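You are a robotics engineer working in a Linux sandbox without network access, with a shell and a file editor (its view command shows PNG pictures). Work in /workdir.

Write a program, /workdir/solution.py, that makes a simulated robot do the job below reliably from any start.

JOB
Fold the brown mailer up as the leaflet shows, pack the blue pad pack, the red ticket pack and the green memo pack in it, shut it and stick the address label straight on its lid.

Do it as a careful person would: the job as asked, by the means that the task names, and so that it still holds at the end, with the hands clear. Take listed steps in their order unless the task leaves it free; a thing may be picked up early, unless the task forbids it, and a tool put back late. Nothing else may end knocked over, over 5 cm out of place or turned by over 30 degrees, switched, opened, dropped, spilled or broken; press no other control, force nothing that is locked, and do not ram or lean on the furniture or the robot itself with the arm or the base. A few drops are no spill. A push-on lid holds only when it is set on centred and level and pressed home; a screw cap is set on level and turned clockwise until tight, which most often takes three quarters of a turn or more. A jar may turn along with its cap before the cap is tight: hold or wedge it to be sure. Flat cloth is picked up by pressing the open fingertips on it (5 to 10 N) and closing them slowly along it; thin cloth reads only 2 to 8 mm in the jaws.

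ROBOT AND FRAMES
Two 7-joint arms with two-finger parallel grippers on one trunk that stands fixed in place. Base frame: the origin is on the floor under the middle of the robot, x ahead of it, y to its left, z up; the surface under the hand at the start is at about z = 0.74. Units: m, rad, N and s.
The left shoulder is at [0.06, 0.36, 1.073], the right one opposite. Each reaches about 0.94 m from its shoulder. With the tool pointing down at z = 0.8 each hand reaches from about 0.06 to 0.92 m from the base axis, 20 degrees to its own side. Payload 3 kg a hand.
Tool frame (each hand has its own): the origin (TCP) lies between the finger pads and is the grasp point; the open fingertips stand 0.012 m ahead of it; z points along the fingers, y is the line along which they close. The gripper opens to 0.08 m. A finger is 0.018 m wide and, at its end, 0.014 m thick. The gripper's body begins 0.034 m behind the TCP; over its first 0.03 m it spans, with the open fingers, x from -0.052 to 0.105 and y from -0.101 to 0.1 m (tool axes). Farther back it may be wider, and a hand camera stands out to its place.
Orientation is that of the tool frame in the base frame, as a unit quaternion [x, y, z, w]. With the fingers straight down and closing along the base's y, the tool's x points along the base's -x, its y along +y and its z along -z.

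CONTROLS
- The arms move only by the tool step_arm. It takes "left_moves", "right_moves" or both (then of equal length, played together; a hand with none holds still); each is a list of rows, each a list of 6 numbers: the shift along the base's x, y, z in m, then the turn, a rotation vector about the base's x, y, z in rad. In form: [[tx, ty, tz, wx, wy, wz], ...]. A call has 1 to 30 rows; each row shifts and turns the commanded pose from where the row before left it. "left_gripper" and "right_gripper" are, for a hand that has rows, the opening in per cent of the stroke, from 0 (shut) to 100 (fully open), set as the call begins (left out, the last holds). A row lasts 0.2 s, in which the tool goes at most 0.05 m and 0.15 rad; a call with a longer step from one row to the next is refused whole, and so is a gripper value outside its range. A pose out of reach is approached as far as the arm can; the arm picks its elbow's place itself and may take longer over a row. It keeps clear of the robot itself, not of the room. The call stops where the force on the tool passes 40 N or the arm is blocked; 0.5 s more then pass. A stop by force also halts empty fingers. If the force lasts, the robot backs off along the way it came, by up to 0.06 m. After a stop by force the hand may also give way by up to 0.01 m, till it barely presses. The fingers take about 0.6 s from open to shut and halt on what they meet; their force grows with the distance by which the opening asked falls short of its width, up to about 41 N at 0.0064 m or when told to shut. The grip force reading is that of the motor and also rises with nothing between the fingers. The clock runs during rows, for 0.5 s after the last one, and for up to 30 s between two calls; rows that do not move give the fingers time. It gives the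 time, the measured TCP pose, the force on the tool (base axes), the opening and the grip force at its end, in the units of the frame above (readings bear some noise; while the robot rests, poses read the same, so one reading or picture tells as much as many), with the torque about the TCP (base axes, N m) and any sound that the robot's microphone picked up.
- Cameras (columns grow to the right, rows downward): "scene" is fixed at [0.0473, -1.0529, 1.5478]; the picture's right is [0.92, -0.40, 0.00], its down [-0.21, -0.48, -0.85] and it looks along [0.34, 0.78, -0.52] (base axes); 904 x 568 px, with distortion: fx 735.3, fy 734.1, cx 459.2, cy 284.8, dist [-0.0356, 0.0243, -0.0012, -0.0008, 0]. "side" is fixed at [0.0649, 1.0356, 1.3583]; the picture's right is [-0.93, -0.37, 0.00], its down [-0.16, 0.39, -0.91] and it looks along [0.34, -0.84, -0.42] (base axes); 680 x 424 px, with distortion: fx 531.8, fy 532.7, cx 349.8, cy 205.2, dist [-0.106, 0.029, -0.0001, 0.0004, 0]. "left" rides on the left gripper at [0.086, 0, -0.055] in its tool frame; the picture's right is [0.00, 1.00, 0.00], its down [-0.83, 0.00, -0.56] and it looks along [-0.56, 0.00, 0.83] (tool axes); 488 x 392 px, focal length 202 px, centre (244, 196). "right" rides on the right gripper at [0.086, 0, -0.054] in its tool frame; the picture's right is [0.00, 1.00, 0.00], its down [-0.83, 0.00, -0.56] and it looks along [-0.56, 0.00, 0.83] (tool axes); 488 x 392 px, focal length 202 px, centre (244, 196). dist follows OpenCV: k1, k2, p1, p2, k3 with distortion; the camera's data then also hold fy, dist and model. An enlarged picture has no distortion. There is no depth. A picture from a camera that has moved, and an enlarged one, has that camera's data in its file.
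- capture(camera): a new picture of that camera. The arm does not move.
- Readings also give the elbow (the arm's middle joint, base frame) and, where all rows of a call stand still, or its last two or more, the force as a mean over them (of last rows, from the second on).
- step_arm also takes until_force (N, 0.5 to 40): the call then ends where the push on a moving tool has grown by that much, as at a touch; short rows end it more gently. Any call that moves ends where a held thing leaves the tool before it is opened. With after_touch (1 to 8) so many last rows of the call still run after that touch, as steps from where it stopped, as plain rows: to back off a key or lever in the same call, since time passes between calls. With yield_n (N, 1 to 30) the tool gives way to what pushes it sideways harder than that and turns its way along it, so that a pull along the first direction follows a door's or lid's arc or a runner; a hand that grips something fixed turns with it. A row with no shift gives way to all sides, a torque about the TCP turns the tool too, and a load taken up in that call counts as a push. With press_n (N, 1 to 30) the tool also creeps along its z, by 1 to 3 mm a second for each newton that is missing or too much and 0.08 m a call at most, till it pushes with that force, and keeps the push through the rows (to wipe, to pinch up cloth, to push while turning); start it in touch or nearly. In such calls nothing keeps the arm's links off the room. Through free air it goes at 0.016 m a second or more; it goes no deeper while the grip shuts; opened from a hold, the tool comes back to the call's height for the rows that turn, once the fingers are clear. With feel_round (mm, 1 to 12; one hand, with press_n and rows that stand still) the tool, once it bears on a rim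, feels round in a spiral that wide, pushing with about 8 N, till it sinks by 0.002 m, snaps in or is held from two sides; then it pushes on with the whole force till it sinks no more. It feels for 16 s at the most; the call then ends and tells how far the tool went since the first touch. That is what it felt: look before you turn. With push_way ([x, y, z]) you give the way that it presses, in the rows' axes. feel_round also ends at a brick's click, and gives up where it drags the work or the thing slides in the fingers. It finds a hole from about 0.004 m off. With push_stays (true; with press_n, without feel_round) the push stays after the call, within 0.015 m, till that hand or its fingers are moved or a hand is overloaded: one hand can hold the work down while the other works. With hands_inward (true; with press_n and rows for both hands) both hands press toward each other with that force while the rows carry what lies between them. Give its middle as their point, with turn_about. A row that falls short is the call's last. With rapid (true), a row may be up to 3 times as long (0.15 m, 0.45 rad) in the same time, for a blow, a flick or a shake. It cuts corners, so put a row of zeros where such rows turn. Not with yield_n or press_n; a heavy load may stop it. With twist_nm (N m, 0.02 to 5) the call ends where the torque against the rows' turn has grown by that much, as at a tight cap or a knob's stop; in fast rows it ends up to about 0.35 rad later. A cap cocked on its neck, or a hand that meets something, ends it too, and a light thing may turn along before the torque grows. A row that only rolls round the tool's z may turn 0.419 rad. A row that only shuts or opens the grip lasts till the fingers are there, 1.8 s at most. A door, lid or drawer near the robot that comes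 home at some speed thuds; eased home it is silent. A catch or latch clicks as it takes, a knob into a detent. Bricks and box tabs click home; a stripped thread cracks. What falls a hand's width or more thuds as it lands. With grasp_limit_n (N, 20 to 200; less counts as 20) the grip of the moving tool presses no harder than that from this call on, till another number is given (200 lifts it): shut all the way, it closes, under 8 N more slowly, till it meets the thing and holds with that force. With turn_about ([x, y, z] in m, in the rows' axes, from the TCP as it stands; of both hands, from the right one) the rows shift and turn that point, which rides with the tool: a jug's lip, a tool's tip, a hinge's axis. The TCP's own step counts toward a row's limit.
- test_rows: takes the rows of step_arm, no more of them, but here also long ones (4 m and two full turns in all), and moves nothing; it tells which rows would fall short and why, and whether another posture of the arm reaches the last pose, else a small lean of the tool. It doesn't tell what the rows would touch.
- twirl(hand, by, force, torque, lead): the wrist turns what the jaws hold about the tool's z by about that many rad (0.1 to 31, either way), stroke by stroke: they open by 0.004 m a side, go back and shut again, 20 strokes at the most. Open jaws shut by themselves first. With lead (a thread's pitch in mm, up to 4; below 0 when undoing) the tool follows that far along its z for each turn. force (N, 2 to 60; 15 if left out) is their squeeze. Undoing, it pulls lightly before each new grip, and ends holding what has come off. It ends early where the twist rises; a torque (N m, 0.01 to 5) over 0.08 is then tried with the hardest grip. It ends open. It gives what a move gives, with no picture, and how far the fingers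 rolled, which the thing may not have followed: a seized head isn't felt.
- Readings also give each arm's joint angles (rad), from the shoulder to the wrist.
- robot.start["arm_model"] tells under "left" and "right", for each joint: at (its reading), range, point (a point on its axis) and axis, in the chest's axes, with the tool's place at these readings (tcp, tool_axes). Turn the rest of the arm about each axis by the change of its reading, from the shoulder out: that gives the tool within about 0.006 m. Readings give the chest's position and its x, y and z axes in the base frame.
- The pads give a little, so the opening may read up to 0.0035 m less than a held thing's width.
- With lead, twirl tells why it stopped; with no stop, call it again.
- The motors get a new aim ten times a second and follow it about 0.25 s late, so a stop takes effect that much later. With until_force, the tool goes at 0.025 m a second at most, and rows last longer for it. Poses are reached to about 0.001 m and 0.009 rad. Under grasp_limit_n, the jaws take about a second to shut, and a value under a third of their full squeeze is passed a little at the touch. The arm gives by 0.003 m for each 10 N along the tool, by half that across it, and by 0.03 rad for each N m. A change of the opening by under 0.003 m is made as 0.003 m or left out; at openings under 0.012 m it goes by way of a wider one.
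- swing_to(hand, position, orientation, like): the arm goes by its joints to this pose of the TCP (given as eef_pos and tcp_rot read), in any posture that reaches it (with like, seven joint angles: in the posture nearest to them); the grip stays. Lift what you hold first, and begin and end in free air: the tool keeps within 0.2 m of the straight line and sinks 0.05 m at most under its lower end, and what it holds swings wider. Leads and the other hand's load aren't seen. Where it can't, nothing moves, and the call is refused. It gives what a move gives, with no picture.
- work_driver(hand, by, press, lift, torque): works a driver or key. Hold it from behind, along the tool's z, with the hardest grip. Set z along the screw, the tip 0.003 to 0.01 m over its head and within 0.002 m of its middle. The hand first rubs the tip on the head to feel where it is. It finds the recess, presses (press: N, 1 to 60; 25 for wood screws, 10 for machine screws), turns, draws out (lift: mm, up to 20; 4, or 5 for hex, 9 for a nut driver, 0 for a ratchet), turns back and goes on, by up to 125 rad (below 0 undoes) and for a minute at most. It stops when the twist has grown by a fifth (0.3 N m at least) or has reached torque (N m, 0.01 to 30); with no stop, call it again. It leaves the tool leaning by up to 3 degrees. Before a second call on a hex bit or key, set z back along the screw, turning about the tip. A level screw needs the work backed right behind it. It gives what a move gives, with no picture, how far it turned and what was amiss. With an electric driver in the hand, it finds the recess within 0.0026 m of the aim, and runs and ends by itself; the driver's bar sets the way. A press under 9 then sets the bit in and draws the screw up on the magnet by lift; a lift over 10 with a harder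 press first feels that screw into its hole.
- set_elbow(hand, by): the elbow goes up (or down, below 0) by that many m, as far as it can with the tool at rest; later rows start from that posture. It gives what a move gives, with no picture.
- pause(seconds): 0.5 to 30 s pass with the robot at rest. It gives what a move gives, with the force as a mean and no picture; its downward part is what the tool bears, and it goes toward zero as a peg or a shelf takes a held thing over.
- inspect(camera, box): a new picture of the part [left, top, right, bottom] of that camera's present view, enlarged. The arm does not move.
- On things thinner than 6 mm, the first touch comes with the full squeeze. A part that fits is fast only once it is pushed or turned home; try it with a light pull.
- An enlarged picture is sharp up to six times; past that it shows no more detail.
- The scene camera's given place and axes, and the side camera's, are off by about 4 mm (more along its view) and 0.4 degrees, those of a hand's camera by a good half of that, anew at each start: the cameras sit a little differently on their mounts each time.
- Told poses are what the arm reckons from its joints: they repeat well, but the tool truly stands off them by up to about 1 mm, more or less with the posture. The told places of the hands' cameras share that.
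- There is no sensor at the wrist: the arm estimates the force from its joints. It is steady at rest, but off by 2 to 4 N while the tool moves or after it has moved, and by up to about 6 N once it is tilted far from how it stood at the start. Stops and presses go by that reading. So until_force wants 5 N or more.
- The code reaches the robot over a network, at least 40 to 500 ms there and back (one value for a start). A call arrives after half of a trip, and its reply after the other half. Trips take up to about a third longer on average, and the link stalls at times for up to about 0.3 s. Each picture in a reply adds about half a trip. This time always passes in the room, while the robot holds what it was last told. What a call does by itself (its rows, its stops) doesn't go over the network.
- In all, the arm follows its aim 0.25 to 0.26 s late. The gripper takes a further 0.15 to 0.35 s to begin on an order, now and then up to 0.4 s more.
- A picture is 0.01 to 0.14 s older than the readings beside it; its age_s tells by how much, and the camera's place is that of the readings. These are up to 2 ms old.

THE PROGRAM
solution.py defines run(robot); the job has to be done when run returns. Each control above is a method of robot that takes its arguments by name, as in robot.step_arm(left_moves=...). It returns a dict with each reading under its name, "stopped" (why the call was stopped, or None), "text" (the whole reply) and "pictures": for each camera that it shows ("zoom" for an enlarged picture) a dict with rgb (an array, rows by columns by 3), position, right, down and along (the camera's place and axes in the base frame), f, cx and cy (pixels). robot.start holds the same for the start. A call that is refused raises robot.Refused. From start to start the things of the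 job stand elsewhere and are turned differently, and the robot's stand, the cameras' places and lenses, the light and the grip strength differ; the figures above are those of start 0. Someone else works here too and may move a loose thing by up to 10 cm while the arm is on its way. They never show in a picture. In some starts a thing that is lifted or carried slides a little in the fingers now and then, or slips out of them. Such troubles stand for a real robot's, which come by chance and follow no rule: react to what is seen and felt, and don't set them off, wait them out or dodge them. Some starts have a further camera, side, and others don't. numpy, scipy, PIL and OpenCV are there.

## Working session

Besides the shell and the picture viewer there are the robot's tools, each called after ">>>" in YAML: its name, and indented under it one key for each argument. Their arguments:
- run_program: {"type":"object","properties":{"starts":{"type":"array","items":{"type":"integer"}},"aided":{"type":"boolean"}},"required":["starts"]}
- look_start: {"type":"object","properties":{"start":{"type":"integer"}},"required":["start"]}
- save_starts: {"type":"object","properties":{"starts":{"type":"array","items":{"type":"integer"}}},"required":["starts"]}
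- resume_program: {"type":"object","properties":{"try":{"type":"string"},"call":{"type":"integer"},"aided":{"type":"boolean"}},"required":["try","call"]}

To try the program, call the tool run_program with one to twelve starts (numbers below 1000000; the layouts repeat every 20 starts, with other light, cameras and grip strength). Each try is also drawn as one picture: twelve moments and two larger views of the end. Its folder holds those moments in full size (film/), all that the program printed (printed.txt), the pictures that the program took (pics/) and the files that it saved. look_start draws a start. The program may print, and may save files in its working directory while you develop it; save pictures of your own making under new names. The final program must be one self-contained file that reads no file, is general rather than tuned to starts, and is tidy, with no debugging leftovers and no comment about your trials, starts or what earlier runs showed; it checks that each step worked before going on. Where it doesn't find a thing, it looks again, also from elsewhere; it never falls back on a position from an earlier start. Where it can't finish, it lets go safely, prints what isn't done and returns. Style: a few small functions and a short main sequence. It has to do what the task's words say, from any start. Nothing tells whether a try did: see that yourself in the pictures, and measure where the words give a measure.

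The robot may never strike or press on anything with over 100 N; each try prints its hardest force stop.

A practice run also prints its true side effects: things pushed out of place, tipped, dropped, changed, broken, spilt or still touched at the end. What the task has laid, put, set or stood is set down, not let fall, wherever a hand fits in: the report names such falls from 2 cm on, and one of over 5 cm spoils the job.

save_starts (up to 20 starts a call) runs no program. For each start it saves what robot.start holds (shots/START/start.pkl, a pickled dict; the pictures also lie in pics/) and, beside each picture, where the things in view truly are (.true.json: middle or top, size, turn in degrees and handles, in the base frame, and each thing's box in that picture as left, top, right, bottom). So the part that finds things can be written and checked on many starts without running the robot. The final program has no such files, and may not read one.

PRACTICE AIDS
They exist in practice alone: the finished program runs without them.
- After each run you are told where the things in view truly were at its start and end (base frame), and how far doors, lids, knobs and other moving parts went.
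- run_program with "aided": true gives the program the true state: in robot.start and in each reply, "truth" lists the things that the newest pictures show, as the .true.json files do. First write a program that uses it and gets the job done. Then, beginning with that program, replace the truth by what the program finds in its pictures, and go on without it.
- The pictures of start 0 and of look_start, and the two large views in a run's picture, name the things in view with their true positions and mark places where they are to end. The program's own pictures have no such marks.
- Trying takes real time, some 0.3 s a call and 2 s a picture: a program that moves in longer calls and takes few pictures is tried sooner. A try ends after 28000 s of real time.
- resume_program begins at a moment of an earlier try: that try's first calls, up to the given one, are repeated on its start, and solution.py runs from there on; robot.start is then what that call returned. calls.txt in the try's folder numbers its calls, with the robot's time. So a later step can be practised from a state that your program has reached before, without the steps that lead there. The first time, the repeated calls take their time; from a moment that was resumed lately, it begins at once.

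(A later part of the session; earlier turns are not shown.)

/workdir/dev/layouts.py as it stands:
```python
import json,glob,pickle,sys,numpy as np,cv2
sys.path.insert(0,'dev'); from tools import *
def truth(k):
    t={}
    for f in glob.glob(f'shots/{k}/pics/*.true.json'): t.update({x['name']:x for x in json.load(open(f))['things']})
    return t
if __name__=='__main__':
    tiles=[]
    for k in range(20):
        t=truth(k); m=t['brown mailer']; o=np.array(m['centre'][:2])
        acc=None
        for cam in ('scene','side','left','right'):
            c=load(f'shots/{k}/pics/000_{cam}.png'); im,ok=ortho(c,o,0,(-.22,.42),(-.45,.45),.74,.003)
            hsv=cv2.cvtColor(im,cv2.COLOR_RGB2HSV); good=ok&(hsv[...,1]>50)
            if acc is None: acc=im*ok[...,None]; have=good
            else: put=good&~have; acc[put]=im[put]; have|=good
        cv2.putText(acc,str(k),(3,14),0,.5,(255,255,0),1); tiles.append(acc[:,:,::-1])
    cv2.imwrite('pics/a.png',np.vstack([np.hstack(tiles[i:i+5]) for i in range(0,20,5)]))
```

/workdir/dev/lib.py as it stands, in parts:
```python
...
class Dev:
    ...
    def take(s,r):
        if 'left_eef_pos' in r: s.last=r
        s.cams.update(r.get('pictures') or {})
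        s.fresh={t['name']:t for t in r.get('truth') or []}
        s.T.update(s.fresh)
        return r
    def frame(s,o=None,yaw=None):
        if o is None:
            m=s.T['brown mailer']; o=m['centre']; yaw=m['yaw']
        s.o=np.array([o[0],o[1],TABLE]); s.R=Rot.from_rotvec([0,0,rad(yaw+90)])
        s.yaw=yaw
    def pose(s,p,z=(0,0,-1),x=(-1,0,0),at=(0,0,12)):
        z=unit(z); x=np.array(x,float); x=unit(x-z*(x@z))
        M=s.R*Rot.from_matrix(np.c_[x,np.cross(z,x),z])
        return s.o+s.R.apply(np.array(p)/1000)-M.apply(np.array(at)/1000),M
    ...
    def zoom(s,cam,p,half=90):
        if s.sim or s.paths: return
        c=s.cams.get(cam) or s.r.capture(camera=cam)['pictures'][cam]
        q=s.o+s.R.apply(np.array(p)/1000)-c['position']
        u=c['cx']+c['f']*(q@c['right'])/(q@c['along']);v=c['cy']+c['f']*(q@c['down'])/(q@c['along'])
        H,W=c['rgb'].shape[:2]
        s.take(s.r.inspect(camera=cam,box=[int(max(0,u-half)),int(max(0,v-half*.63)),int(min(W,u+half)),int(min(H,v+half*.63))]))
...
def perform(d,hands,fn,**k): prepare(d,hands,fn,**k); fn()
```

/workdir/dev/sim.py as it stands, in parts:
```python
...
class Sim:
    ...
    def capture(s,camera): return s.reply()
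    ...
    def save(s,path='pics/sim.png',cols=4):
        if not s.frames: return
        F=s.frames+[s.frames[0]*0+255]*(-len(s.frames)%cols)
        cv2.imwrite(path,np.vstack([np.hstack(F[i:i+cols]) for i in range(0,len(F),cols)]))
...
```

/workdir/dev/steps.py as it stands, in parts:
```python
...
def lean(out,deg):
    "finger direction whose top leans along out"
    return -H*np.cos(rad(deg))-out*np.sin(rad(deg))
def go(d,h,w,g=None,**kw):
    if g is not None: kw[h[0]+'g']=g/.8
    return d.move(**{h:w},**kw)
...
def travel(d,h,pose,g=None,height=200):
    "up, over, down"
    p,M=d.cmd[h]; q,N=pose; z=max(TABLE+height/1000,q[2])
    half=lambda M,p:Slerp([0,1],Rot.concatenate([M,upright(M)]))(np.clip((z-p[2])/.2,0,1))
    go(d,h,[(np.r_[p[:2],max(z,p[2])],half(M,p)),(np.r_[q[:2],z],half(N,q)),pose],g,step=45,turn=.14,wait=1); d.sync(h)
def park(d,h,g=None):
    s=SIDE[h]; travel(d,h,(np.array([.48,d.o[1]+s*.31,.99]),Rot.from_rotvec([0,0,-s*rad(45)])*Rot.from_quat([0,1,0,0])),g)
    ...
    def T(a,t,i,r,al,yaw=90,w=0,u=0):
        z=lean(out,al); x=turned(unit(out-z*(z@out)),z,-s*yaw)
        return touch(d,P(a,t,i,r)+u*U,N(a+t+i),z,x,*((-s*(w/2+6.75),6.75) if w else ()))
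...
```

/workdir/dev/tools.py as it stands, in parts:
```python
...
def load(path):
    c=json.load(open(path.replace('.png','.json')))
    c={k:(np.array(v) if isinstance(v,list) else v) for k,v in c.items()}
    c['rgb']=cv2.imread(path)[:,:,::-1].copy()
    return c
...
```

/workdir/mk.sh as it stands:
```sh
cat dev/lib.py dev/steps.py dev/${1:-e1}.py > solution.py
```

>>> resume_program:
  try: "051_start18"
  call: 397
  aided: true

```text
start 18: the program ran to its end; ended at 841 s after 68 calls; force stops 0; side effects: blue pad pack was let fall 2 cm into its place; picture: runs/052_start18/film.png
truly, at the start (base frame, m): brown mailer middle [0.395, -0.028, 0.741], turned -95.0 degrees; blue pad pack middle [0.601, 0.227, 0.748], turned -161.0 degrees; brown mailer inside top [0.399, -0.029, 0.743], turned -95.0 degrees; red ticket pack middle [0.578, 0.139, 0.748], turned 178.0 degrees; green memo pack middle [0.365, 0.236, 0.748], turned -151.0 degrees; address label middle [0.562, -0.269, 0.816], turned -122.0 degrees; label feeder middle [0.606, -0.298, 0.777], turned -122.0 degrees; brown mailer right lid wing middle [0.558, -0.14, 0.741], turned to 0.0 degrees (shut 90.0, open 0.0); brown mailer right back ear middle [0.472, -0.138, 0.741], turned to 0.0 degrees (shut 90.0, open 0.0); brown mailer tuck flap middle [0.648, -0.049, 0.741], turned to -0.0 degrees (shut 90.0, open 0.0); brown mailer lid middle [0.567, -0.043, 0.741], turned to -0.0 degrees (shut 90.0, open 0.0); brown mailer left inner wall middle [0.411, 0.167, 0.741], turned to -0.0 degrees (shut 90.0, open 0.0); brown mailer back wall middle [0.482, -0.036, 0.741], turned to -0.0 degrees (shut 90.0, open 0.0); brown mailer left wall top middle [0.408, 0.129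, 0.741], turned to -0.0 degrees (shut 90.0, open 0.0); brown mailer right wall top middle [0.382, -0.186, 0.741], turned to -0.0 degrees (shut 90.0, open 0.0); brown mailer right outer wall middle [0.385, -0.147, 0.741], turned to -0.0 degrees (shut 90.0, open 0.0)
truly, at the end (base frame, m): green memo pack middle [0.452, -0.066, 0.783], turned -90.0 degrees; address label middle [0.565, -0.267, 0.815], turned -124.0 degrees; label feeder middle [0.609, -0.296, 0.777], turned -124.0 degrees; brown mailer left wall top middle [0.453, 0.016, 0.813], turned to 82.4 degrees (shut 90.0, open 0.0); brown mailer right wall top middle [0.453, -0.144, 0.813], turned to 84.3 degrees (shut 90.0, open 0.0); brown mailer left outer wall middle [0.453, 0.019, 0.777], turned to 89.7 degrees (shut 90.0, open 0.0); brown mailer right outer wall middle [0.453, -0.148, 0.777], turned to 89.7 degrees (shut 90.0, open 0.0); brown mailer left inner wall middle [0.453, 0.012, 0.779], turned to 97.0 degrees (shut 90.0, open 0.0); brown mailer left lid wing middle [0.455, 0.005, 0.784], turned to 94.9 degrees (shut 90.0, open 0.0); brown mailer right inner wall middle [0.453, -0.141, 0.779], turned to 95.1 degrees (shut 90.0, open 0.0); brown mailer right lid wing middle [0.455, -0.133, 0.785], turned to 96.7 degrees (shut 90.0, open 0.0); brown mailer lid middle [0.453, -0.064, 0.81], turned to 91.5 degrees (shut 90.0, open 0.0); brown mailer back wall middle [0.504, -0.064, 0.777], turned to 90.9 degrees (shut 90.0, open 0.0); brown mailer tuck flap middle [0.404, -0.064, 0.776], turned to 88.1 degrees (shut 90.0, open 0.0); brown mailer front wall middle [0.401, -0.064, 0.777], turned to 89.4 degrees (shut 90.0, open 0.0)
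truly, parts that move: brown mailer right lid wing turns from 90 (shut) to 0 (open) degrees: 0 at the start, 0 to 96.7 on the way, 96.7 at the end; brown mailer right back ear turns from 90 (shut) to 0 (open) degrees: 0 at the start, 0 to 90.4 on the way, 90.1 at the end; brown mailer tuck flap turns from 90 (shut) to 0 (open) degrees: -0 at the start, -0 to 114 on the way, 88.1 at the end; brown mailer lid turns from 90 (shut) to 0 (open) degrees: -0 at the start, -57.4 to 91.5 on the way, 91.5 at the end; brown mailer left inner wall turns from 90 (shut) to 0 (open) degrees: -0 at the start, -0 to 97 on the way, 97 at the end; brown mailer back wall turns from 90 (shut) to 0 (open) degrees: -0 at the start, -0 to 91.1 on the way, 90.9 at the end; brown mailer left wall top turns from 90 (shut) to 0 (open) degrees: -0 at the start, -0 to 82.4 on the way, 82.4 at the end; brown mailer right wall top turns from 90 (shut) to 0 (open) degrees: -0 at the start, -0 to 84.3 on the way, 84.3 at the end
  plan left .189999999999999972999 stay [1.64 1.33 1.82]
 behind @0,0,1,0d t0 back=89 lwing=95 lid=-57 rwing=97 tuck=59 | 
 lid -44 @0,0,1,0d t0 back=90 lwing=95 lid=-40 rwing=97 tuck=60 | 
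 lid 4 @0,0,1,0d t0 back=91 lwing=95 rwing=97 tuck=60 | 
 lid 40 @0,0,1,0d t0 lwing=95 lid=38 rwing=97 tuck=60 | 
 lid 76 @0,0,1,0d t0 lwing=95 lid=75 rwing=97 tuck=60 | 
 lid off @0,0,1,0d t0 back=91 lwing=95 lid=28 rwing=97 tuck=60 | 
  plan left ..99999999999999733289 stay [1.61 0.94 1.92]
 over @0,0,1,0d t0 back=91 front=89 lid=28 tuck=60 | 
 tuck (40, 68, 8) @0,0,1,0d t0 back=91 front=89 lid=40 tuck=68 | 
 tuck (45, 92, 18) @0,0,1,0d t0 back=90 front=89 lid=46 tuck=91 | 
 tuck (50, 115, 18) @0,0,1,0d t0 back=89 front=89 lid=52 tuck=114 | 
 tuck (60, 115, 18) @0,0,1,0d t0 back=89 front=89 lid=62 tuck=114 | 
 down 12 @0,0,1,0d t0 back=90 front=90 lid=63 tuck=109 | 
 down 6 @0,0,1,0d t0 back=90 front=90 lid=73 tuck=103 | 
 down 0 @0,0,1,0d t0 back=91 front=90 lid=83 tuck=96 | 
 opened @0,0,1,0d t0 back=90 front=90 lid=84 tuck=95 | 
[814.8] x: L tip[-36.2  15.   76. ] err[-0.2  0.   1. ] 0.2d F[-0.1 -0.4  3.2] w79.8
 lid 75 @0,0,1,0d t0 back=90 front=90 lid=87 tuck=92 | 
[817.0] x: L tip[-36.1  15.1  72.7] err[-0.2  0.1  0.7] 0.4d F[-0.1 -0.8  5.1] w79.8
 lid 72 @0,0,1,0d t0 back=91 front=90 lid=92 tuck=88 | 
[819.4] x: L tip[-33.2  14.8  86.1] err[ 0.2 -0.2 -0.2] 0.1d F[ 0.8 -0.6  0.8] w79.8
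 eased @0,0,1,0d t0 back=91 front=90 lid=92 tuck=88 | 
 free @0,0,1,0d t0 back=91 front=90 lid=92 tuck=88 | 
[829.2] x: L tip[-25.   14.8  71.6] err[-0.1 -0.2  3.6] 0.4d F[-2.   0.9  6.2] w19.3
 pressed @0,0,1,0d t0 back=91 front=90 lid=92 tuck=88 | 
 off @0,0,1,0d t0 back=91 front=89 lid=92 tuck=88 | 
 end @0,1,1,0d t0 back=91 front=89 lfe=90 linner=97 lwing=95 louter=90 ltop=82 lid=92 rinner=95 rwing=97 router=90 rtop=84 tuck=88 |
```

```bash
cd /workdir; tail -5 runs/052_start18/calls.txt | tr '\n' ';'; cat > dev/e6.py <<'EOF'
def run(robot):
    d=Dev(robot); d.frame((.565,-.267),-124)
    def look(p,z,x):
        travel(d,'right',d.pose(p,z,x),72); r=d.take(robot.capture(camera='right')); d.zoom('right',(-15,0,75),70)
    look((-75,0,110),-H,-U)
    look((-90,0,35),lean(-U,20),-U)
    d.zoom('scene',(-5,0,75),75)
    print([v for k,v in d.T.items() if 'label' in k])
    park(d,'right')
EOF
sh mk.sh e6
```

```text
461 836.7 s step_arm;462 839.9 s step_arm;463 840.1 s capture;464 840.4 s capture;465 840.8 s capture;
```

```bash
cd /workdir && sed -i '/look((-90,0,35)/d' dev/e6.py && sed -i "s/    d.zoom('scene',(-5,0,75),75)/    travel(d,'right',(np.array([.4,-.1,1.1]),d.cmd['right'][1])); d.zoom('scene',(-5,0,75),75)/" dev/e6.py && sh mk.sh e6
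```

```text
(no output)
```

>>> resume_program:
  try: "052_start18"
  call: 462
  aided: true

```text
start 18: the program ran to its end; ended at 853 s after 8 calls; force stops 0; side effects: blue pad pack was let fall 2 cm into its place; picture: runs/053_start18/film.png
truly, at the start (base frame, m): brown mailer middle [0.395, -0.028, 0.741], turned -95.0 degrees; blue pad pack middle [0.601, 0.227, 0.748], turned -161.0 degrees; brown mailer inside top [0.399, -0.029, 0.743], turned -95.0 degrees; red ticket pack middle [0.578, 0.139, 0.748], turned 178.0 degrees; green memo pack middle [0.365, 0.236, 0.748], turned -151.0 degrees; address label middle [0.562, -0.269, 0.816], turned -122.0 degrees; label feeder middle [0.606, -0.298, 0.777], turned -122.0 degrees; brown mailer right lid wing middle [0.558, -0.14, 0.741], turned to 0.0 degrees (shut 90.0, open 0.0); brown mailer right back ear middle [0.472, -0.138, 0.741], turned to 0.0 degrees (shut 90.0, open 0.0); brown mailer tuck flap middle [0.648, -0.049, 0.741], turned to -0.0 degrees (shut 90.0, open 0.0); brown mailer lid middle [0.567, -0.043, 0.741], turned to -0.0 degrees (shut 90.0, open 0.0); brown mailer left inner wall middle [0.411, 0.167, 0.741], turned to -0.0 degrees (shut 90.0, open 0.0); brown mailer back wall middle [0.482, -0.036, 0.741], turned to -0.0 degrees (shut 90.0, open 0.0); brown mailer left wall top middle [0.408, 0.129, 0.741], turned to -0.0 degrees (shut 90.0, open 0.0); brown mailer right wall top middle [0.382, -0.186, 0.741], turned to -0.0 degrees (shut 90.0, open 0.0); brown mailer right outer wall middle [0.385, -0.147, 0.741], turned to -0.0 degrees (shut 90.0, open 0.0)
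truly, at the end (base frame, m): brown mailer middle [0.453, -0.064, 0.741], turned -90.0 degrees; green memo pack middle [0.452, -0.066, 0.783], turned -90.0 degrees; address label middle [0.565, -0.267, 0.815], turned -124.0 degrees; brown mailer left wall top middle [0.453, 0.016, 0.813], turned to 82.4 degrees (shut 90.0, open 0.0); brown mailer left outer wall middle [0.453, 0.019, 0.777], turned to 89.7 degrees (shut 90.0, open 0.0); brown mailer left inner wall middle [0.453, 0.012, 0.779], turned to 97.0 degrees (shut 90.0, open 0.0); brown mailer left lid wing middle [0.455, 0.005, 0.784], turned to 94.9 degrees (shut 90.0, open 0.0); brown mailer lid middle [0.453, -0.064, 0.81], turned to 91.5 degrees (shut 90.0, open 0.0); label feeder middle [0.609, -0.296, 0.777], turned -124.0 degrees; brown mailer back wall middle [0.504, -0.064, 0.777], turned to 90.9 degrees (shut 90.0, open 0.0); brown mailer tuck flap middle [0.404, -0.064, 0.776], turned to 88.1 degrees (shut 90.0, open 0.0); brown mailer front wall middle [0.401, -0.064, 0.777], turned to 89.4 degrees (shut 90.0, open 0.0); brown mailer right wall top middle [0.453, -0.144, 0.813], turned to 84.3 degrees (shut 90.0, open 0.0); brown mailer right lid wing middle [0.455, -0.133, 0.785], turned to 96.7 degrees (shut 90.0, open 0.0); brown mailer right inner wall middle [0.453, -0.141, 0.779], turned to 95.1 degrees (shut 90.0, open 0.0); brown mailer right back ear middle [0.481, -0.144, 0.775], turned to 90.0 degrees (shut 90.0, open 0.0)
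truly, parts that move: brown mailer right lid wing turns from 90 (shut) to 0 (open) degrees: 0 at the start, 0 to 96.7 on the way, 96.7 at the end; brown mailer right back ear turns from 90 (shut) to 0 (open) degrees: 0 at the start, 0 to 90.1 on the way, 90 at the end; brown mailer tuck flap turns from 90 (shut) to 0 (open) degrees: -0 at the start, -0 to 114 on the way, 88.1 at the end; brown mailer lid turns from 90 (shut) to 0 (open) degrees: -0 at the start, -57.3 to 91.5 on the way, 91.5 at the end; brown mailer left inner wall turns from 90 (shut) to 0 (open) degrees: -0 at the start, -0 to 97 on the way, 97 at the end; brown mailer back wall turns from 90 (shut) to 0 (open) degrees: -0 at the start, -0 to 91.1 on the way, 90.9 at the end; brown mailer left wall top turns from 90 (shut) to 0 (open) degrees: -0 at the start, -0 to 82.4 on the way, 82.4 at the end; brown mailer right wall top turns from 90 (shut) to 0 (open) degrees: -0 at the start, -0 to 84.3 on the way, 84.3 at the end
[{'name': 'address label', 'centre': [0.565, -0.267, 0.815], 'size': [0.08, 0.06, 0.0], 'yaw': -124.0, 'tilt': 0, 'foot_top_z': [0.815, 0.816]}, {'name': 'label feeder', 'centre': [0.609, -0.296, 0.777], 'size': [0.12, 0.118, 0.075], 'yaw': -124.0, 'tilt': 0, 'foot_top_z': [0.74, 0.815]}]
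```

```bash
cd /workdir && python - <<'EOF'
from PIL import Image
import glob
fs=sorted(glob.glob('/workdir/runs/053_start18/pics/*.png'))[-3:]; print(fs)
ims=[Image.open(f) for f in fs]; print([m.size for m in ims])
o=Image.new('RGB',(1500,1000))
o.paste(ims[0].resize((600,482)),(0,0)); o.paste(ims[1].resize((800,500)),(650,0)); o.paste(ims[2].resize((800,500)),(0,500))
o.save('/workdir/pics/t.png')
EOF
```

```text
['/workdir/runs/053_start18/pics/532_right.png', '/workdir/runs/053_start18/pics/533_zoom.png', '/workdir/runs/053_start18/pics/535_zoom.png']
[(488, 392), (488, 392), (904, 571)]
```

View /workdir/pics/t.png

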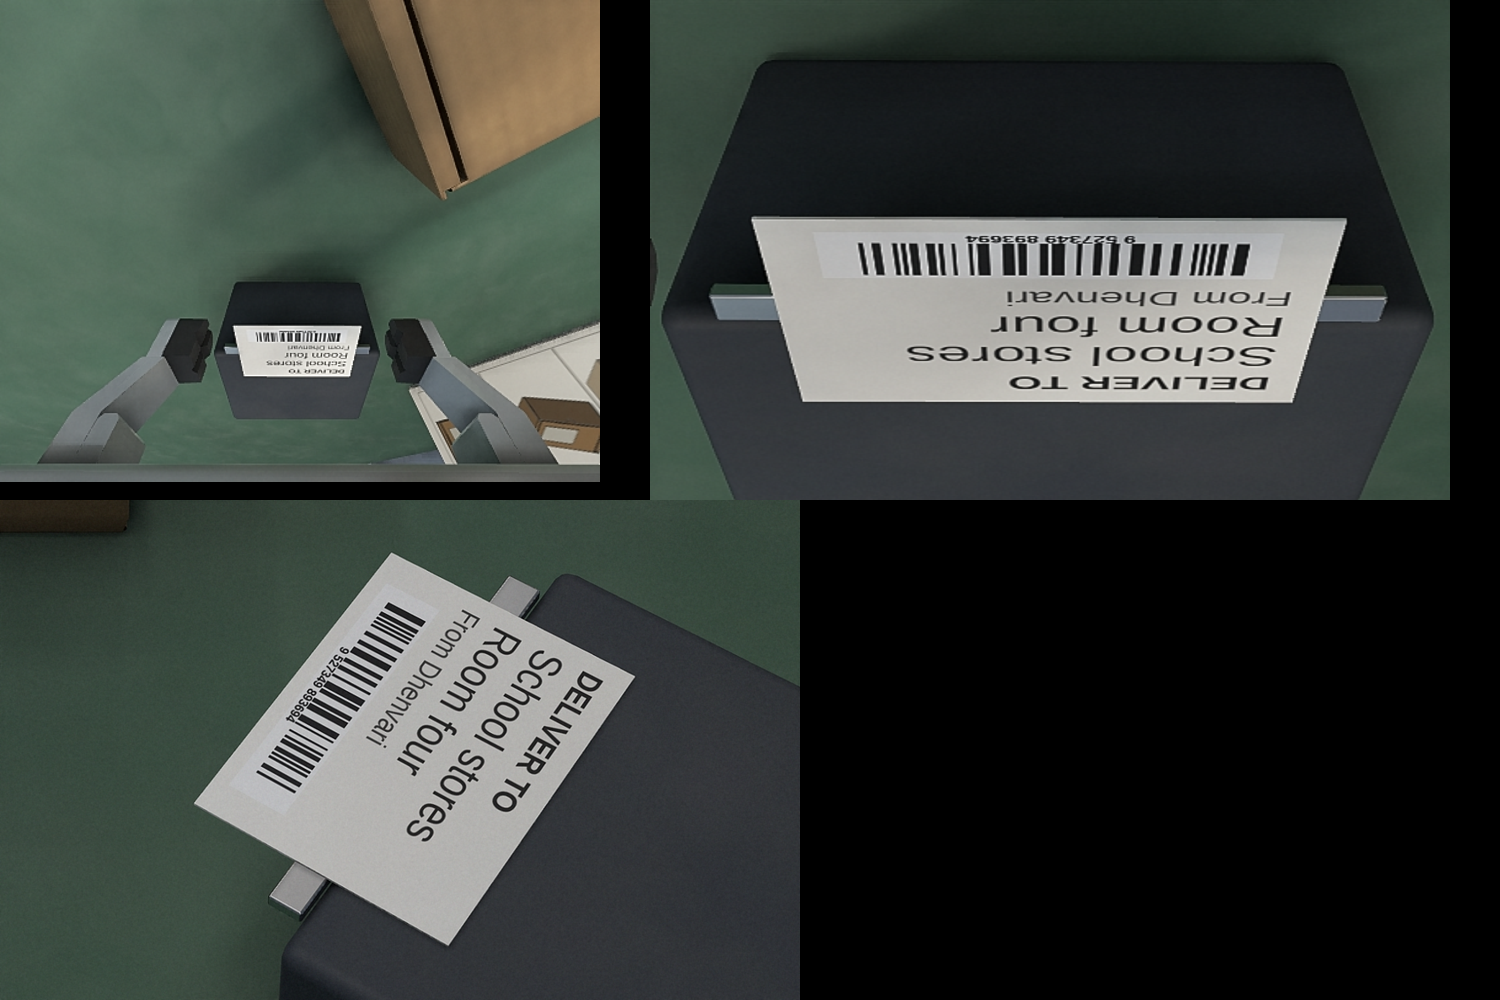

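```bash
cd /workdir && python - <<'EOF'
from PIL import Image
Image.open('runs/053_start18/film.png').crop((0,600,1280,1000)).resize((1920,600)).save('pics/t.png')
import json,glob
names=set()
for f in glob.glob('shots/*/pics/*.true.json'):
    t=json.load(open(f))
    for x in (t if isinstance(t,list) else t['things']): names.add((x['name'],tuple(sorted(x))))
for n in sorted(names):
    if 'mailer ' not in n[0] or 'inside' in n[0]: print(n)
EOF
```

```text
('address label', ('box', 'centre', 'foot_top_z', 'name', 'size', 'tilt', 'yaw'))
('address label', ('centre', 'foot_top_z', 'name', 'size', 'tilt', 'yaw'))
('blue pad pack', ('box', 'centre', 'foot_top_z', 'name', 'size', 'tilt', 'yaw'))
('blue pad pack', ('centre', 'foot_top_z', 'name', 'size', 'tilt', 'yaw'))
('brown mailer', ('box', 'centre', 'foot_top_z', 'name', 'size', 'tilt', 'yaw'))
('brown mailer', ('centre', 'foot_top_z', 'name', 'size', 'tilt', 'yaw'))
('brown mailer inside', ('name', 'size', 'top', 'yaw'))
('green memo pack', ('box', 'centre', 'foot_top_z', 'name', 'size', 'tilt', 'yaw'))
('green memo pack', ('centre', 'foot_top_z', 'name', 'size', 'tilt', 'yaw'))
('label feeder', ('box', 'centre', 'foot_top_z', 'name', 'size', 'tilt', 'yaw'))
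('label feeder', ('centre', 'foot_top_z', 'name', 'size', 'tilt', 'yaw'))
('red ticket pack', ('box', 'centre', 'foot_top_z', 'name', 'size', 'tilt', 'yaw'))
('red ticket pack', ('centre', 'foot_top_z', 'name', 'size', 'tilt', 'yaw'))
```

View /workdir/pics/t.png

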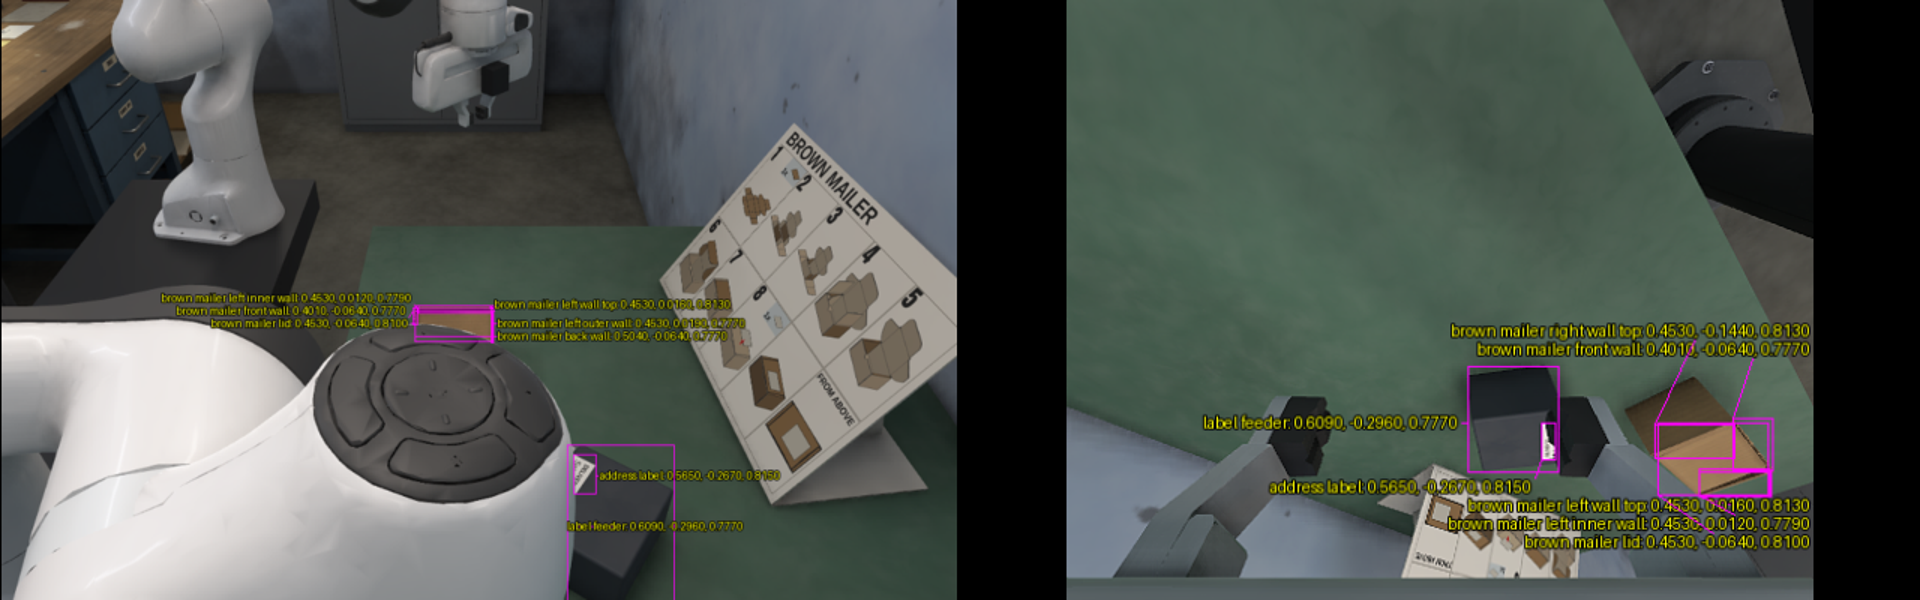

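```bash
cd /workdir && python - <<'EOF'
import cv2,numpy as np,glob
tiles=[]
for k in range(20):
    f=glob.glob(f'shots/{k}/pics/*scene.png')[0]; im=cv2.imread(f)
    tiles.append(cv2.resize(im[100:568,480:904],(318,351),interpolation=cv2.INTER_AREA))
cv2.imwrite('pics/t.png',np.vstack([np.hstack(tiles[i:i+5]) for i in range(0,20,5)]))
EOF
ls pics | head -40
```

```text
a.png
sim.png
t.png
```

View /workdir/pics/t.png

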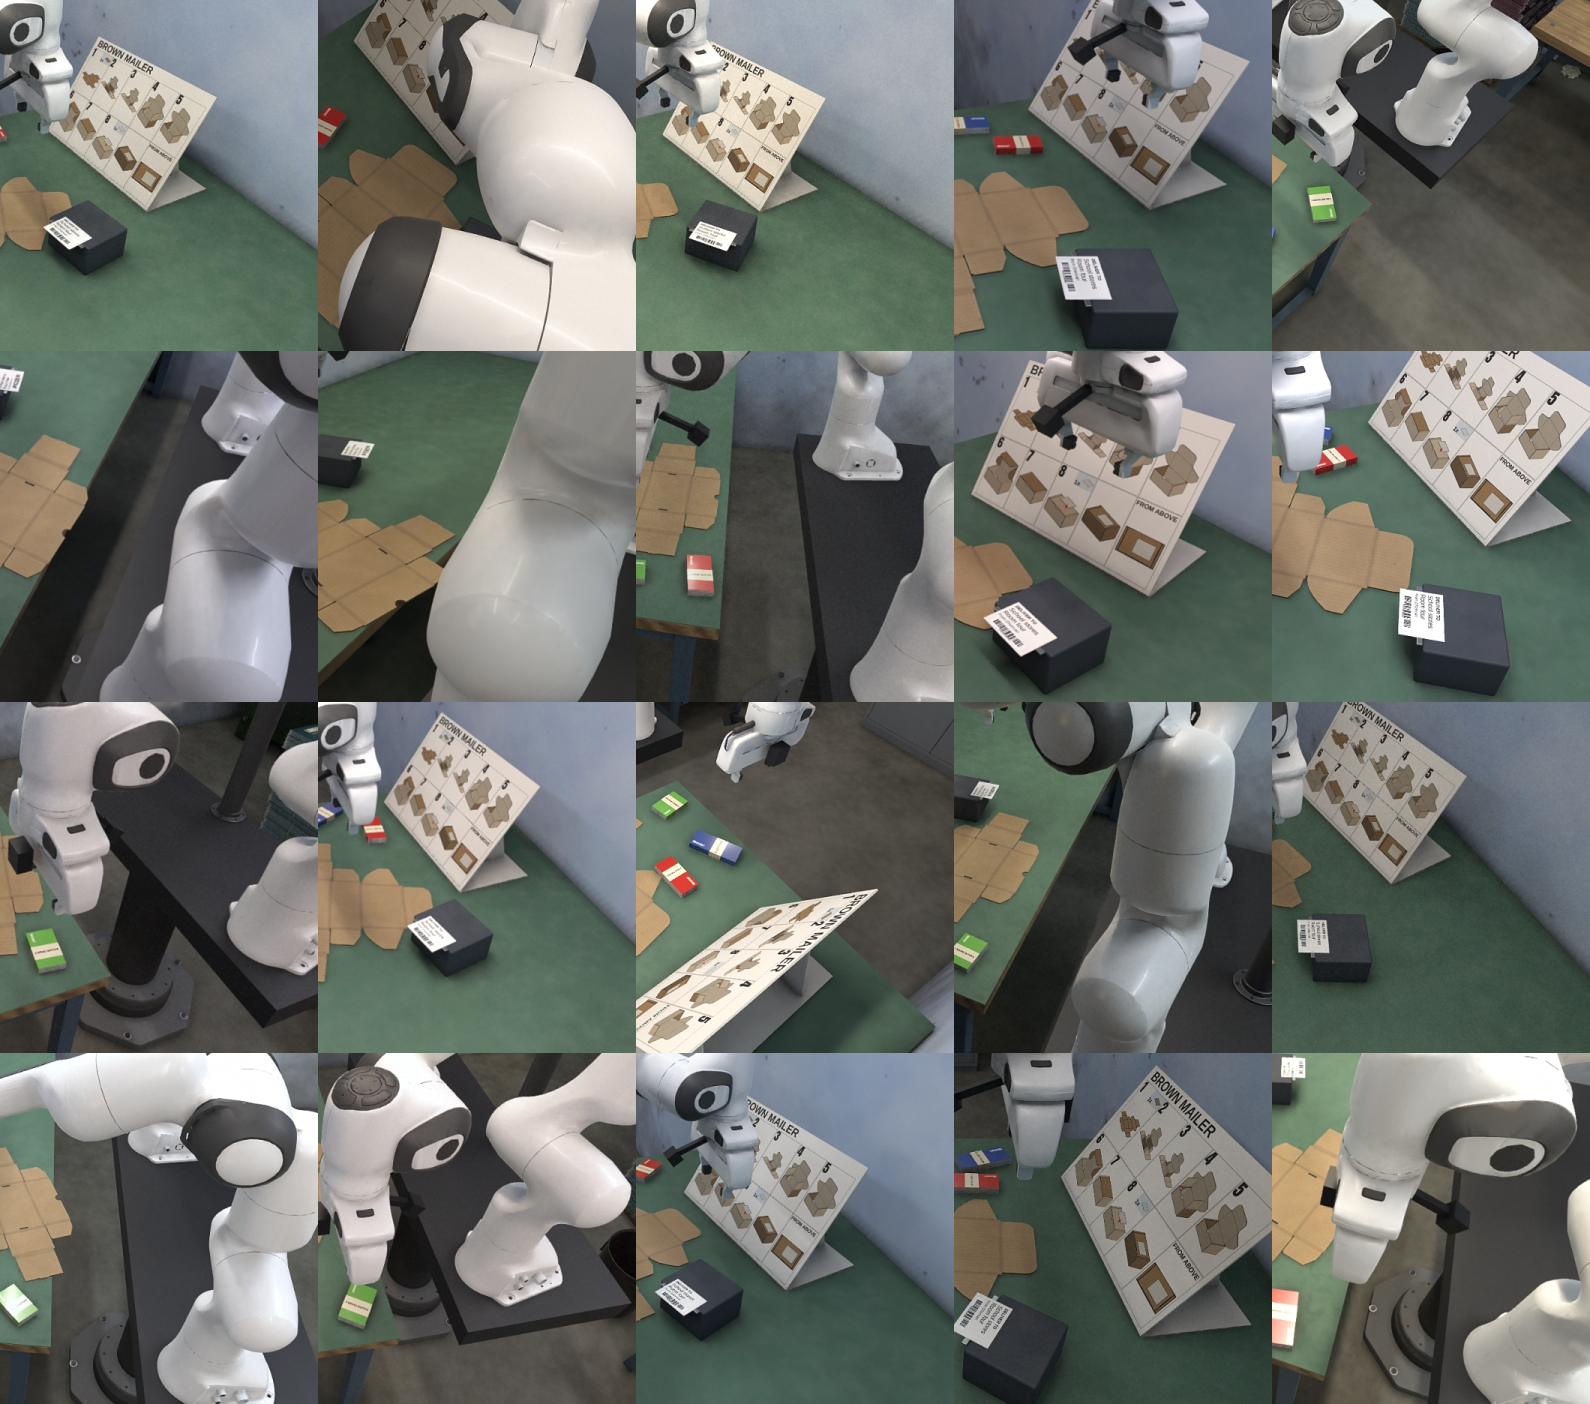

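```bash
cd /workdir && python - <<'EOF'
import sys; sys.path.insert(0,'dev')
from layouts import truth
for k in range(20):
    T=truth(k); l=T['address label']; f=T['label feeder']; m=T['brown mailer']
    print(k,m['centre'][:2],m['yaw']+90,'label',l['centre'][:2],'U dir',l['yaw']+90)
EOF
cat >> dev/steps.py <<'EOF'
def label_pose(d,u,z,v=0,th=32):
    return d.pose((u,v,z),lean(-U,90-th),LX*V)
LX=-1
def peel(d,h):
    travel(d,h,label_pose(d,-50,100),26,height=170)
    go(d,h,label_pose(d,-16,76.5),step=6,wait=2,tag='at label'); d.zoom('scene',(-5,0,75),75); d.zoom(h,(-5,0,75),70)
    go(d,h,d.cmd[h],0,wait=7,grasp_limit_n=20,tag='pinched'); d.zoom('scene',(-5,0,75),75); d.zoom(h,(-5,0,75),70)
    for u,z in ((-14,88),(-10,99),(-7,112),(-7,140)):
        go(d,h,label_pose(d,u,z),step=2,wait=2,tag='peel'); d.zoom('scene',(-5,0,90),75); d.zoom(h,(u+10,0,z-5),90)
        if not d.paths: print(d.T['address label'],d.T['label feeder']['centre'])
EOF
cat > dev/e6.py <<'EOF'
def run(robot):
    d=Dev(robot); d.frame((.565,-.267),-124)
    perform(d,'right',lambda:peel(d,'right'))
EOF
sh mk.sh e6
```

```text
0 [0.363, -0.102] -20.0 label [0.532, -0.34] U dir 10.0
1 [0.408, -0.011] 2.0 label [0.501, -0.23] U dir 15.0
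2 [0.443, 0.019] -19.0 label [0.655, -0.303] U dir 32.0
3 [0.373, -0.021] -5.0 label [0.529, -0.271] U dir -18.0
4 [0.526, 0.002] 13.0 label [0.632, -0.226] U dir 8.0
5 [0.409, 0.103] -4.0 label [0.559, -0.188] U dir 15.0
6 [0.402, 0.108] -12.0 label [0.599, -0.173] U dir 23.0
7 [0.492, -0.128] -1.0 label [0.59, -0.323] U dir -11.0
8 [0.367, -0.053] -16.0 label [0.484, -0.309] U dir -2.0Traceback (most recent call last):
  File "<stdin>", line 4, in <module>
KeyError: 'label feeder'
```

>>> resume_program:
  try: "052_start18"
  call: 462
  aided: true

```text
start 18: the program ran to its end; ended at 868 s after 27 calls; force stops 0; side effects: address label is still touched; blue pad pack was let fall 2 cm into its place; picture: runs/054_start18/film.png
truly, at the start (base frame, m): brown mailer middle [0.395, -0.028, 0.741], turned -95.0 degrees; blue pad pack middle [0.601, 0.227, 0.748], turned -161.0 degrees; brown mailer inside top [0.399, -0.029, 0.743], turned -95.0 degrees; red ticket pack middle [0.578, 0.139, 0.748], turned 178.0 degrees; green memo pack middle [0.365, 0.236, 0.748], turned -151.0 degrees; address label middle [0.562, -0.269, 0.816], turned -122.0 degrees; label feeder middle [0.606, -0.298, 0.777], turned -122.0 degrees; brown mailer right lid wing middle [0.558, -0.14, 0.741], turned to 0.0 degrees (shut 90.0, open 0.0); brown mailer right back ear middle [0.472, -0.138, 0.741], turned to 0.0 degrees (shut 90.0, open 0.0); brown mailer tuck flap middle [0.648, -0.049, 0.741], turned to -0.0 degrees (shut 90.0, open 0.0); brown mailer lid middle [0.567, -0.043, 0.741], turned to -0.0 degrees (shut 90.0, open 0.0); brown mailer left inner wall middle [0.411, 0.167, 0.741], turned to -0.0 degrees (shut 90.0, open 0.0); brown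 mailer back wall middle [0.482, -0.036, 0.741], turned to -0.0 degrees (shut 90.0, open 0.0); brown mailer left wall top middle [0.408, 0.129, 0.741], turned to -0.0 degrees (shut 90.0, open 0.0); brown mailer right wall top middle [0.382, -0.186, 0.741], turned to -0.0 degrees (shut 90.0, open 0.0); brown mailer right outer wall middle [0.385, -0.147, 0.741], turned to -0.0 degrees (shut 90.0, open 0.0)
truly, at the end (base frame, m): address label middle [0.572, -0.272, 0.867], turned -126.0 degrees; label feeder middle [0.588, -0.283, 0.805], turned -126.0 degrees; brown mailer right wall top middle [0.453, -0.144, 0.813], turned to 84.3 degrees (shut 90.0, open 0.0); brown mailer right outer wall middle [0.453, -0.148, 0.777], turned to 89.7 degrees (shut 90.0, open 0.0); brown mailer right inner wall middle [0.453, -0.141, 0.779], turned to 95.1 degrees (shut 90.0, open 0.0); brown mailer lid middle [0.453, -0.064, 0.81], turned to 91.5 degrees (shut 90.0, open 0.0); brown mailer front wall middle [0.401, -0.064, 0.777], turned to 89.4 degrees (shut 90.0, open 0.0); brown mailer left wall top middle [0.453, 0.016, 0.813], turned to 82.4 degrees (shut 90.0, open 0.0); brown mailer left outer wall middle [0.453, 0.019, 0.777], turned to 89.7 degrees (shut 90.0, open 0.0); mailer leaflet middle [0.89, -0.032, 0.873], turned -83.0 degrees
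truly, parts that move: brown mailer right lid wing turns from 90 (shut) to 0 (open) degrees: 0 at the start, 0 to 0 on the way, 0 at the end; brown mailer right back ear turns from 90 (shut) to 0 (open) degrees: 0 at the start, 0 to 0 on the way, 0 at the end; brown mailer tuck flap turns from 90 (shut) to 0 (open) degrees: -0 at the start, -0 to -0 on the way, -0 at the end; brown mailer lid turns from 90 (shut) to 0 (open) degrees: -0 at the start, -0 to 91.5 on the way, 91.5 at the end; brown mailer left inner wall turns from 90 (shut) to 0 (open) degrees: -0 at the start, -0 to 97 on the way, 97 at the end; brown mailer back wall turns from 90 (shut) to 0 (open) degrees: -0 at the start, -0 to -0 on the way, -0 at the end; brown mailer left wall top turns from 90 (shut) to 0 (open) degrees: -0 at the start, -0 to 82.4 on the way, 82.4 at the end; brown mailer right wall top turns from 90 (shut) to 0 (open) degrees: -0 at the start, -0 to 84.3 on the way, 84.3 at the end
  plan right 5999997678899999999979 stay [1.27 1.03 4.15]
[847.4] at label: R tip[-15.8   0.   76.3] err[ 0.2 -0.  -0.2] 0.3d F[-0.7  0.7  0.8] w26.0
[851.2] pinched: R tip[-15.    0.   78.6] err[1. 0. 2.] 0.3d F[-0.5 -0.6  8.6] w0.4
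[854.6] peel: R tip[-12.4  -0.8  84.9] err[ 1.7 -0.8 -3.1] 0.4d F[  2.2   2.7 -13.7] w0.4
{'name': 'address label', 'centre': [0.567, -0.269, 0.826], 'size': [0.08, 0.06, 0.0], 'yaw': -124.0, 'tilt': 3, 'foot_top_z': [0.819, 0.833]} [0.609, -0.297, 0.781]
[857.9] peel: R tip[-7.8  0.2 95.8] err[ 2.2  0.2 -3.2] 0.4d F[  0.8  -0.2 -11.6] w0.4
{'name': 'address label', 'centre': [0.571, -0.27, 0.835], 'size': [0.08, 0.06, 0.0], 'yaw': -124.0, 'tilt': 8, 'foot_top_z': [0.827, 0.844]} [0.61, -0.297, 0.786]
[861.4] peel: R tip[ -5.8   0.  109.2] err[ 1.3 -0.  -2.8] 0.4d F[ -0.4  -0.9 -10.9] w0.4
{'name': 'address label', 'centre': [0.573, -0.272, 0.846], 'size': [0.08, 0.06, 0.0], 'yaw': -125.0, 'tilt': 16, 'foot_top_z': [0.835, 0.857]} [0.606, -0.295, 0.792]
[866.5] peel: R tip[ -5.3  -0.4 137.1] err[ 1.8 -0.4 -2.8] 0.8d F[  0.9   0.5 -14.8] w0.4
{'name': 'address label', 'centre': [0.572, -0.272, 0.867], 'size': [0.08, 0.06, 0.0], 'yaw': -126.0, 'tilt': 36, 'foot_top_z': [0.849, 0.885]} [0.588, -0.283, 0.805]
```

```bash
cd /workdir; python - <<'EOF'
from PIL import Image
import glob
fs=sorted(glob.glob('/workdir/runs/054_start18/pics/*zoom.png'))[-12:]
o=Image.new('RGB',(1800,1140))
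for i,k in enumerate((0,2,10,1,3,11)):
    m=Image.open(fs[k]); o.paste(m.resize((600,380)) if i<3 else m.resize((600,482)),(600*(i%3),380*(i//3)))
o.crop((0,0,1800,870)).save('/workdir/pics/t.png')
EOF
```

```text
(no output)
```

View /workdir/pics/t.png

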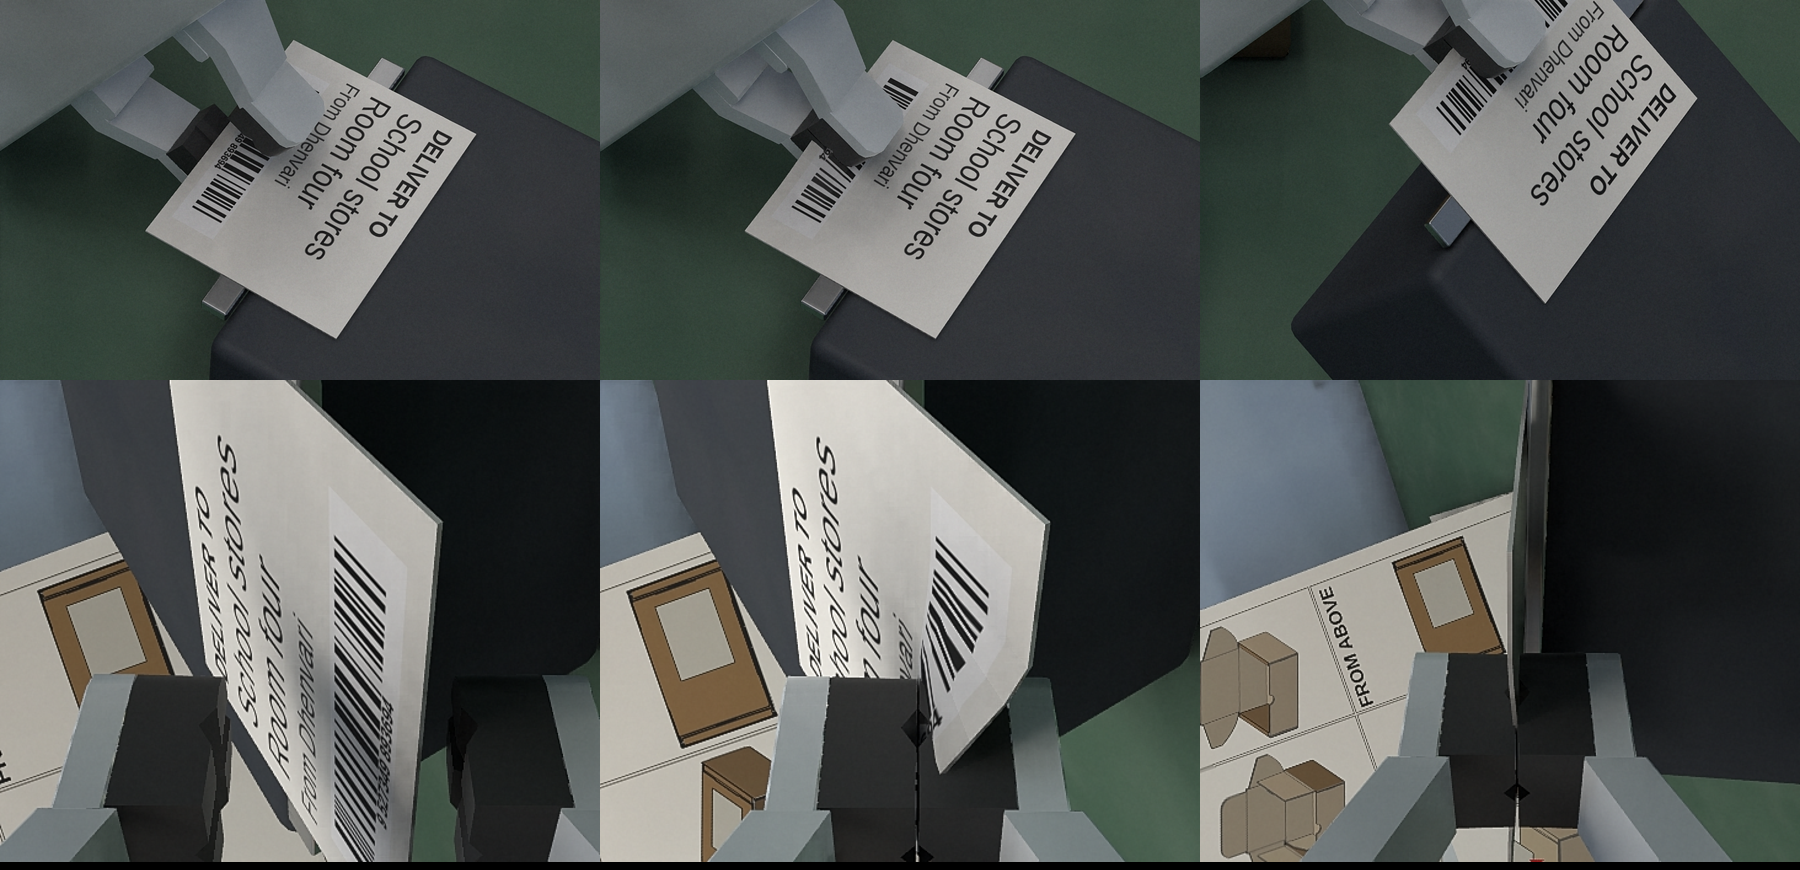

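```bash
cd /workdir && sed -n '463,472p' runs/054_start18/calls.txt | tr '\n' ';'; cat > dev/e6.py <<'EOF'
def run(robot):
    d=Dev(robot); d.frame((.565,-.267),-124); h='right'
    travel(d,h,label_pose(d,-50,100,th=28),26,height=170)
    go(d,h,label_pose(d,-18,78,th=28),step=6,wait=2,tag='at label')
    go(d,h,d.cmd[h],0,wait=7,grasp_limit_n=200,tag='pinched')
    for u in (-20,-22,-25,-30,-40,-60,-80):
        go(d,h,label_pose(d,u,79,th=28),step=2,wait=2,tag='pull')
        d.take(robot.capture(camera=h)); print(d.T['address label']['centre'],d.T['address label']['tilt'],d.T['label feeder']['centre'])
    d.zoom(h,(-60,0,75),120);d.zoom('scene',(-40,0,75),100)
EOF
sh mk.sh e6
```

```text
463 841.1 s pause;464 841.3 s capture;465 844.8 s step_arm;466 847.4 s step_arm;467 847.6 s inspect;468 847.9 s capture;469 848.2 s inspect;470 851.2 s step_arm;471 851.5 s inspect;472 851.8 s capture;
```

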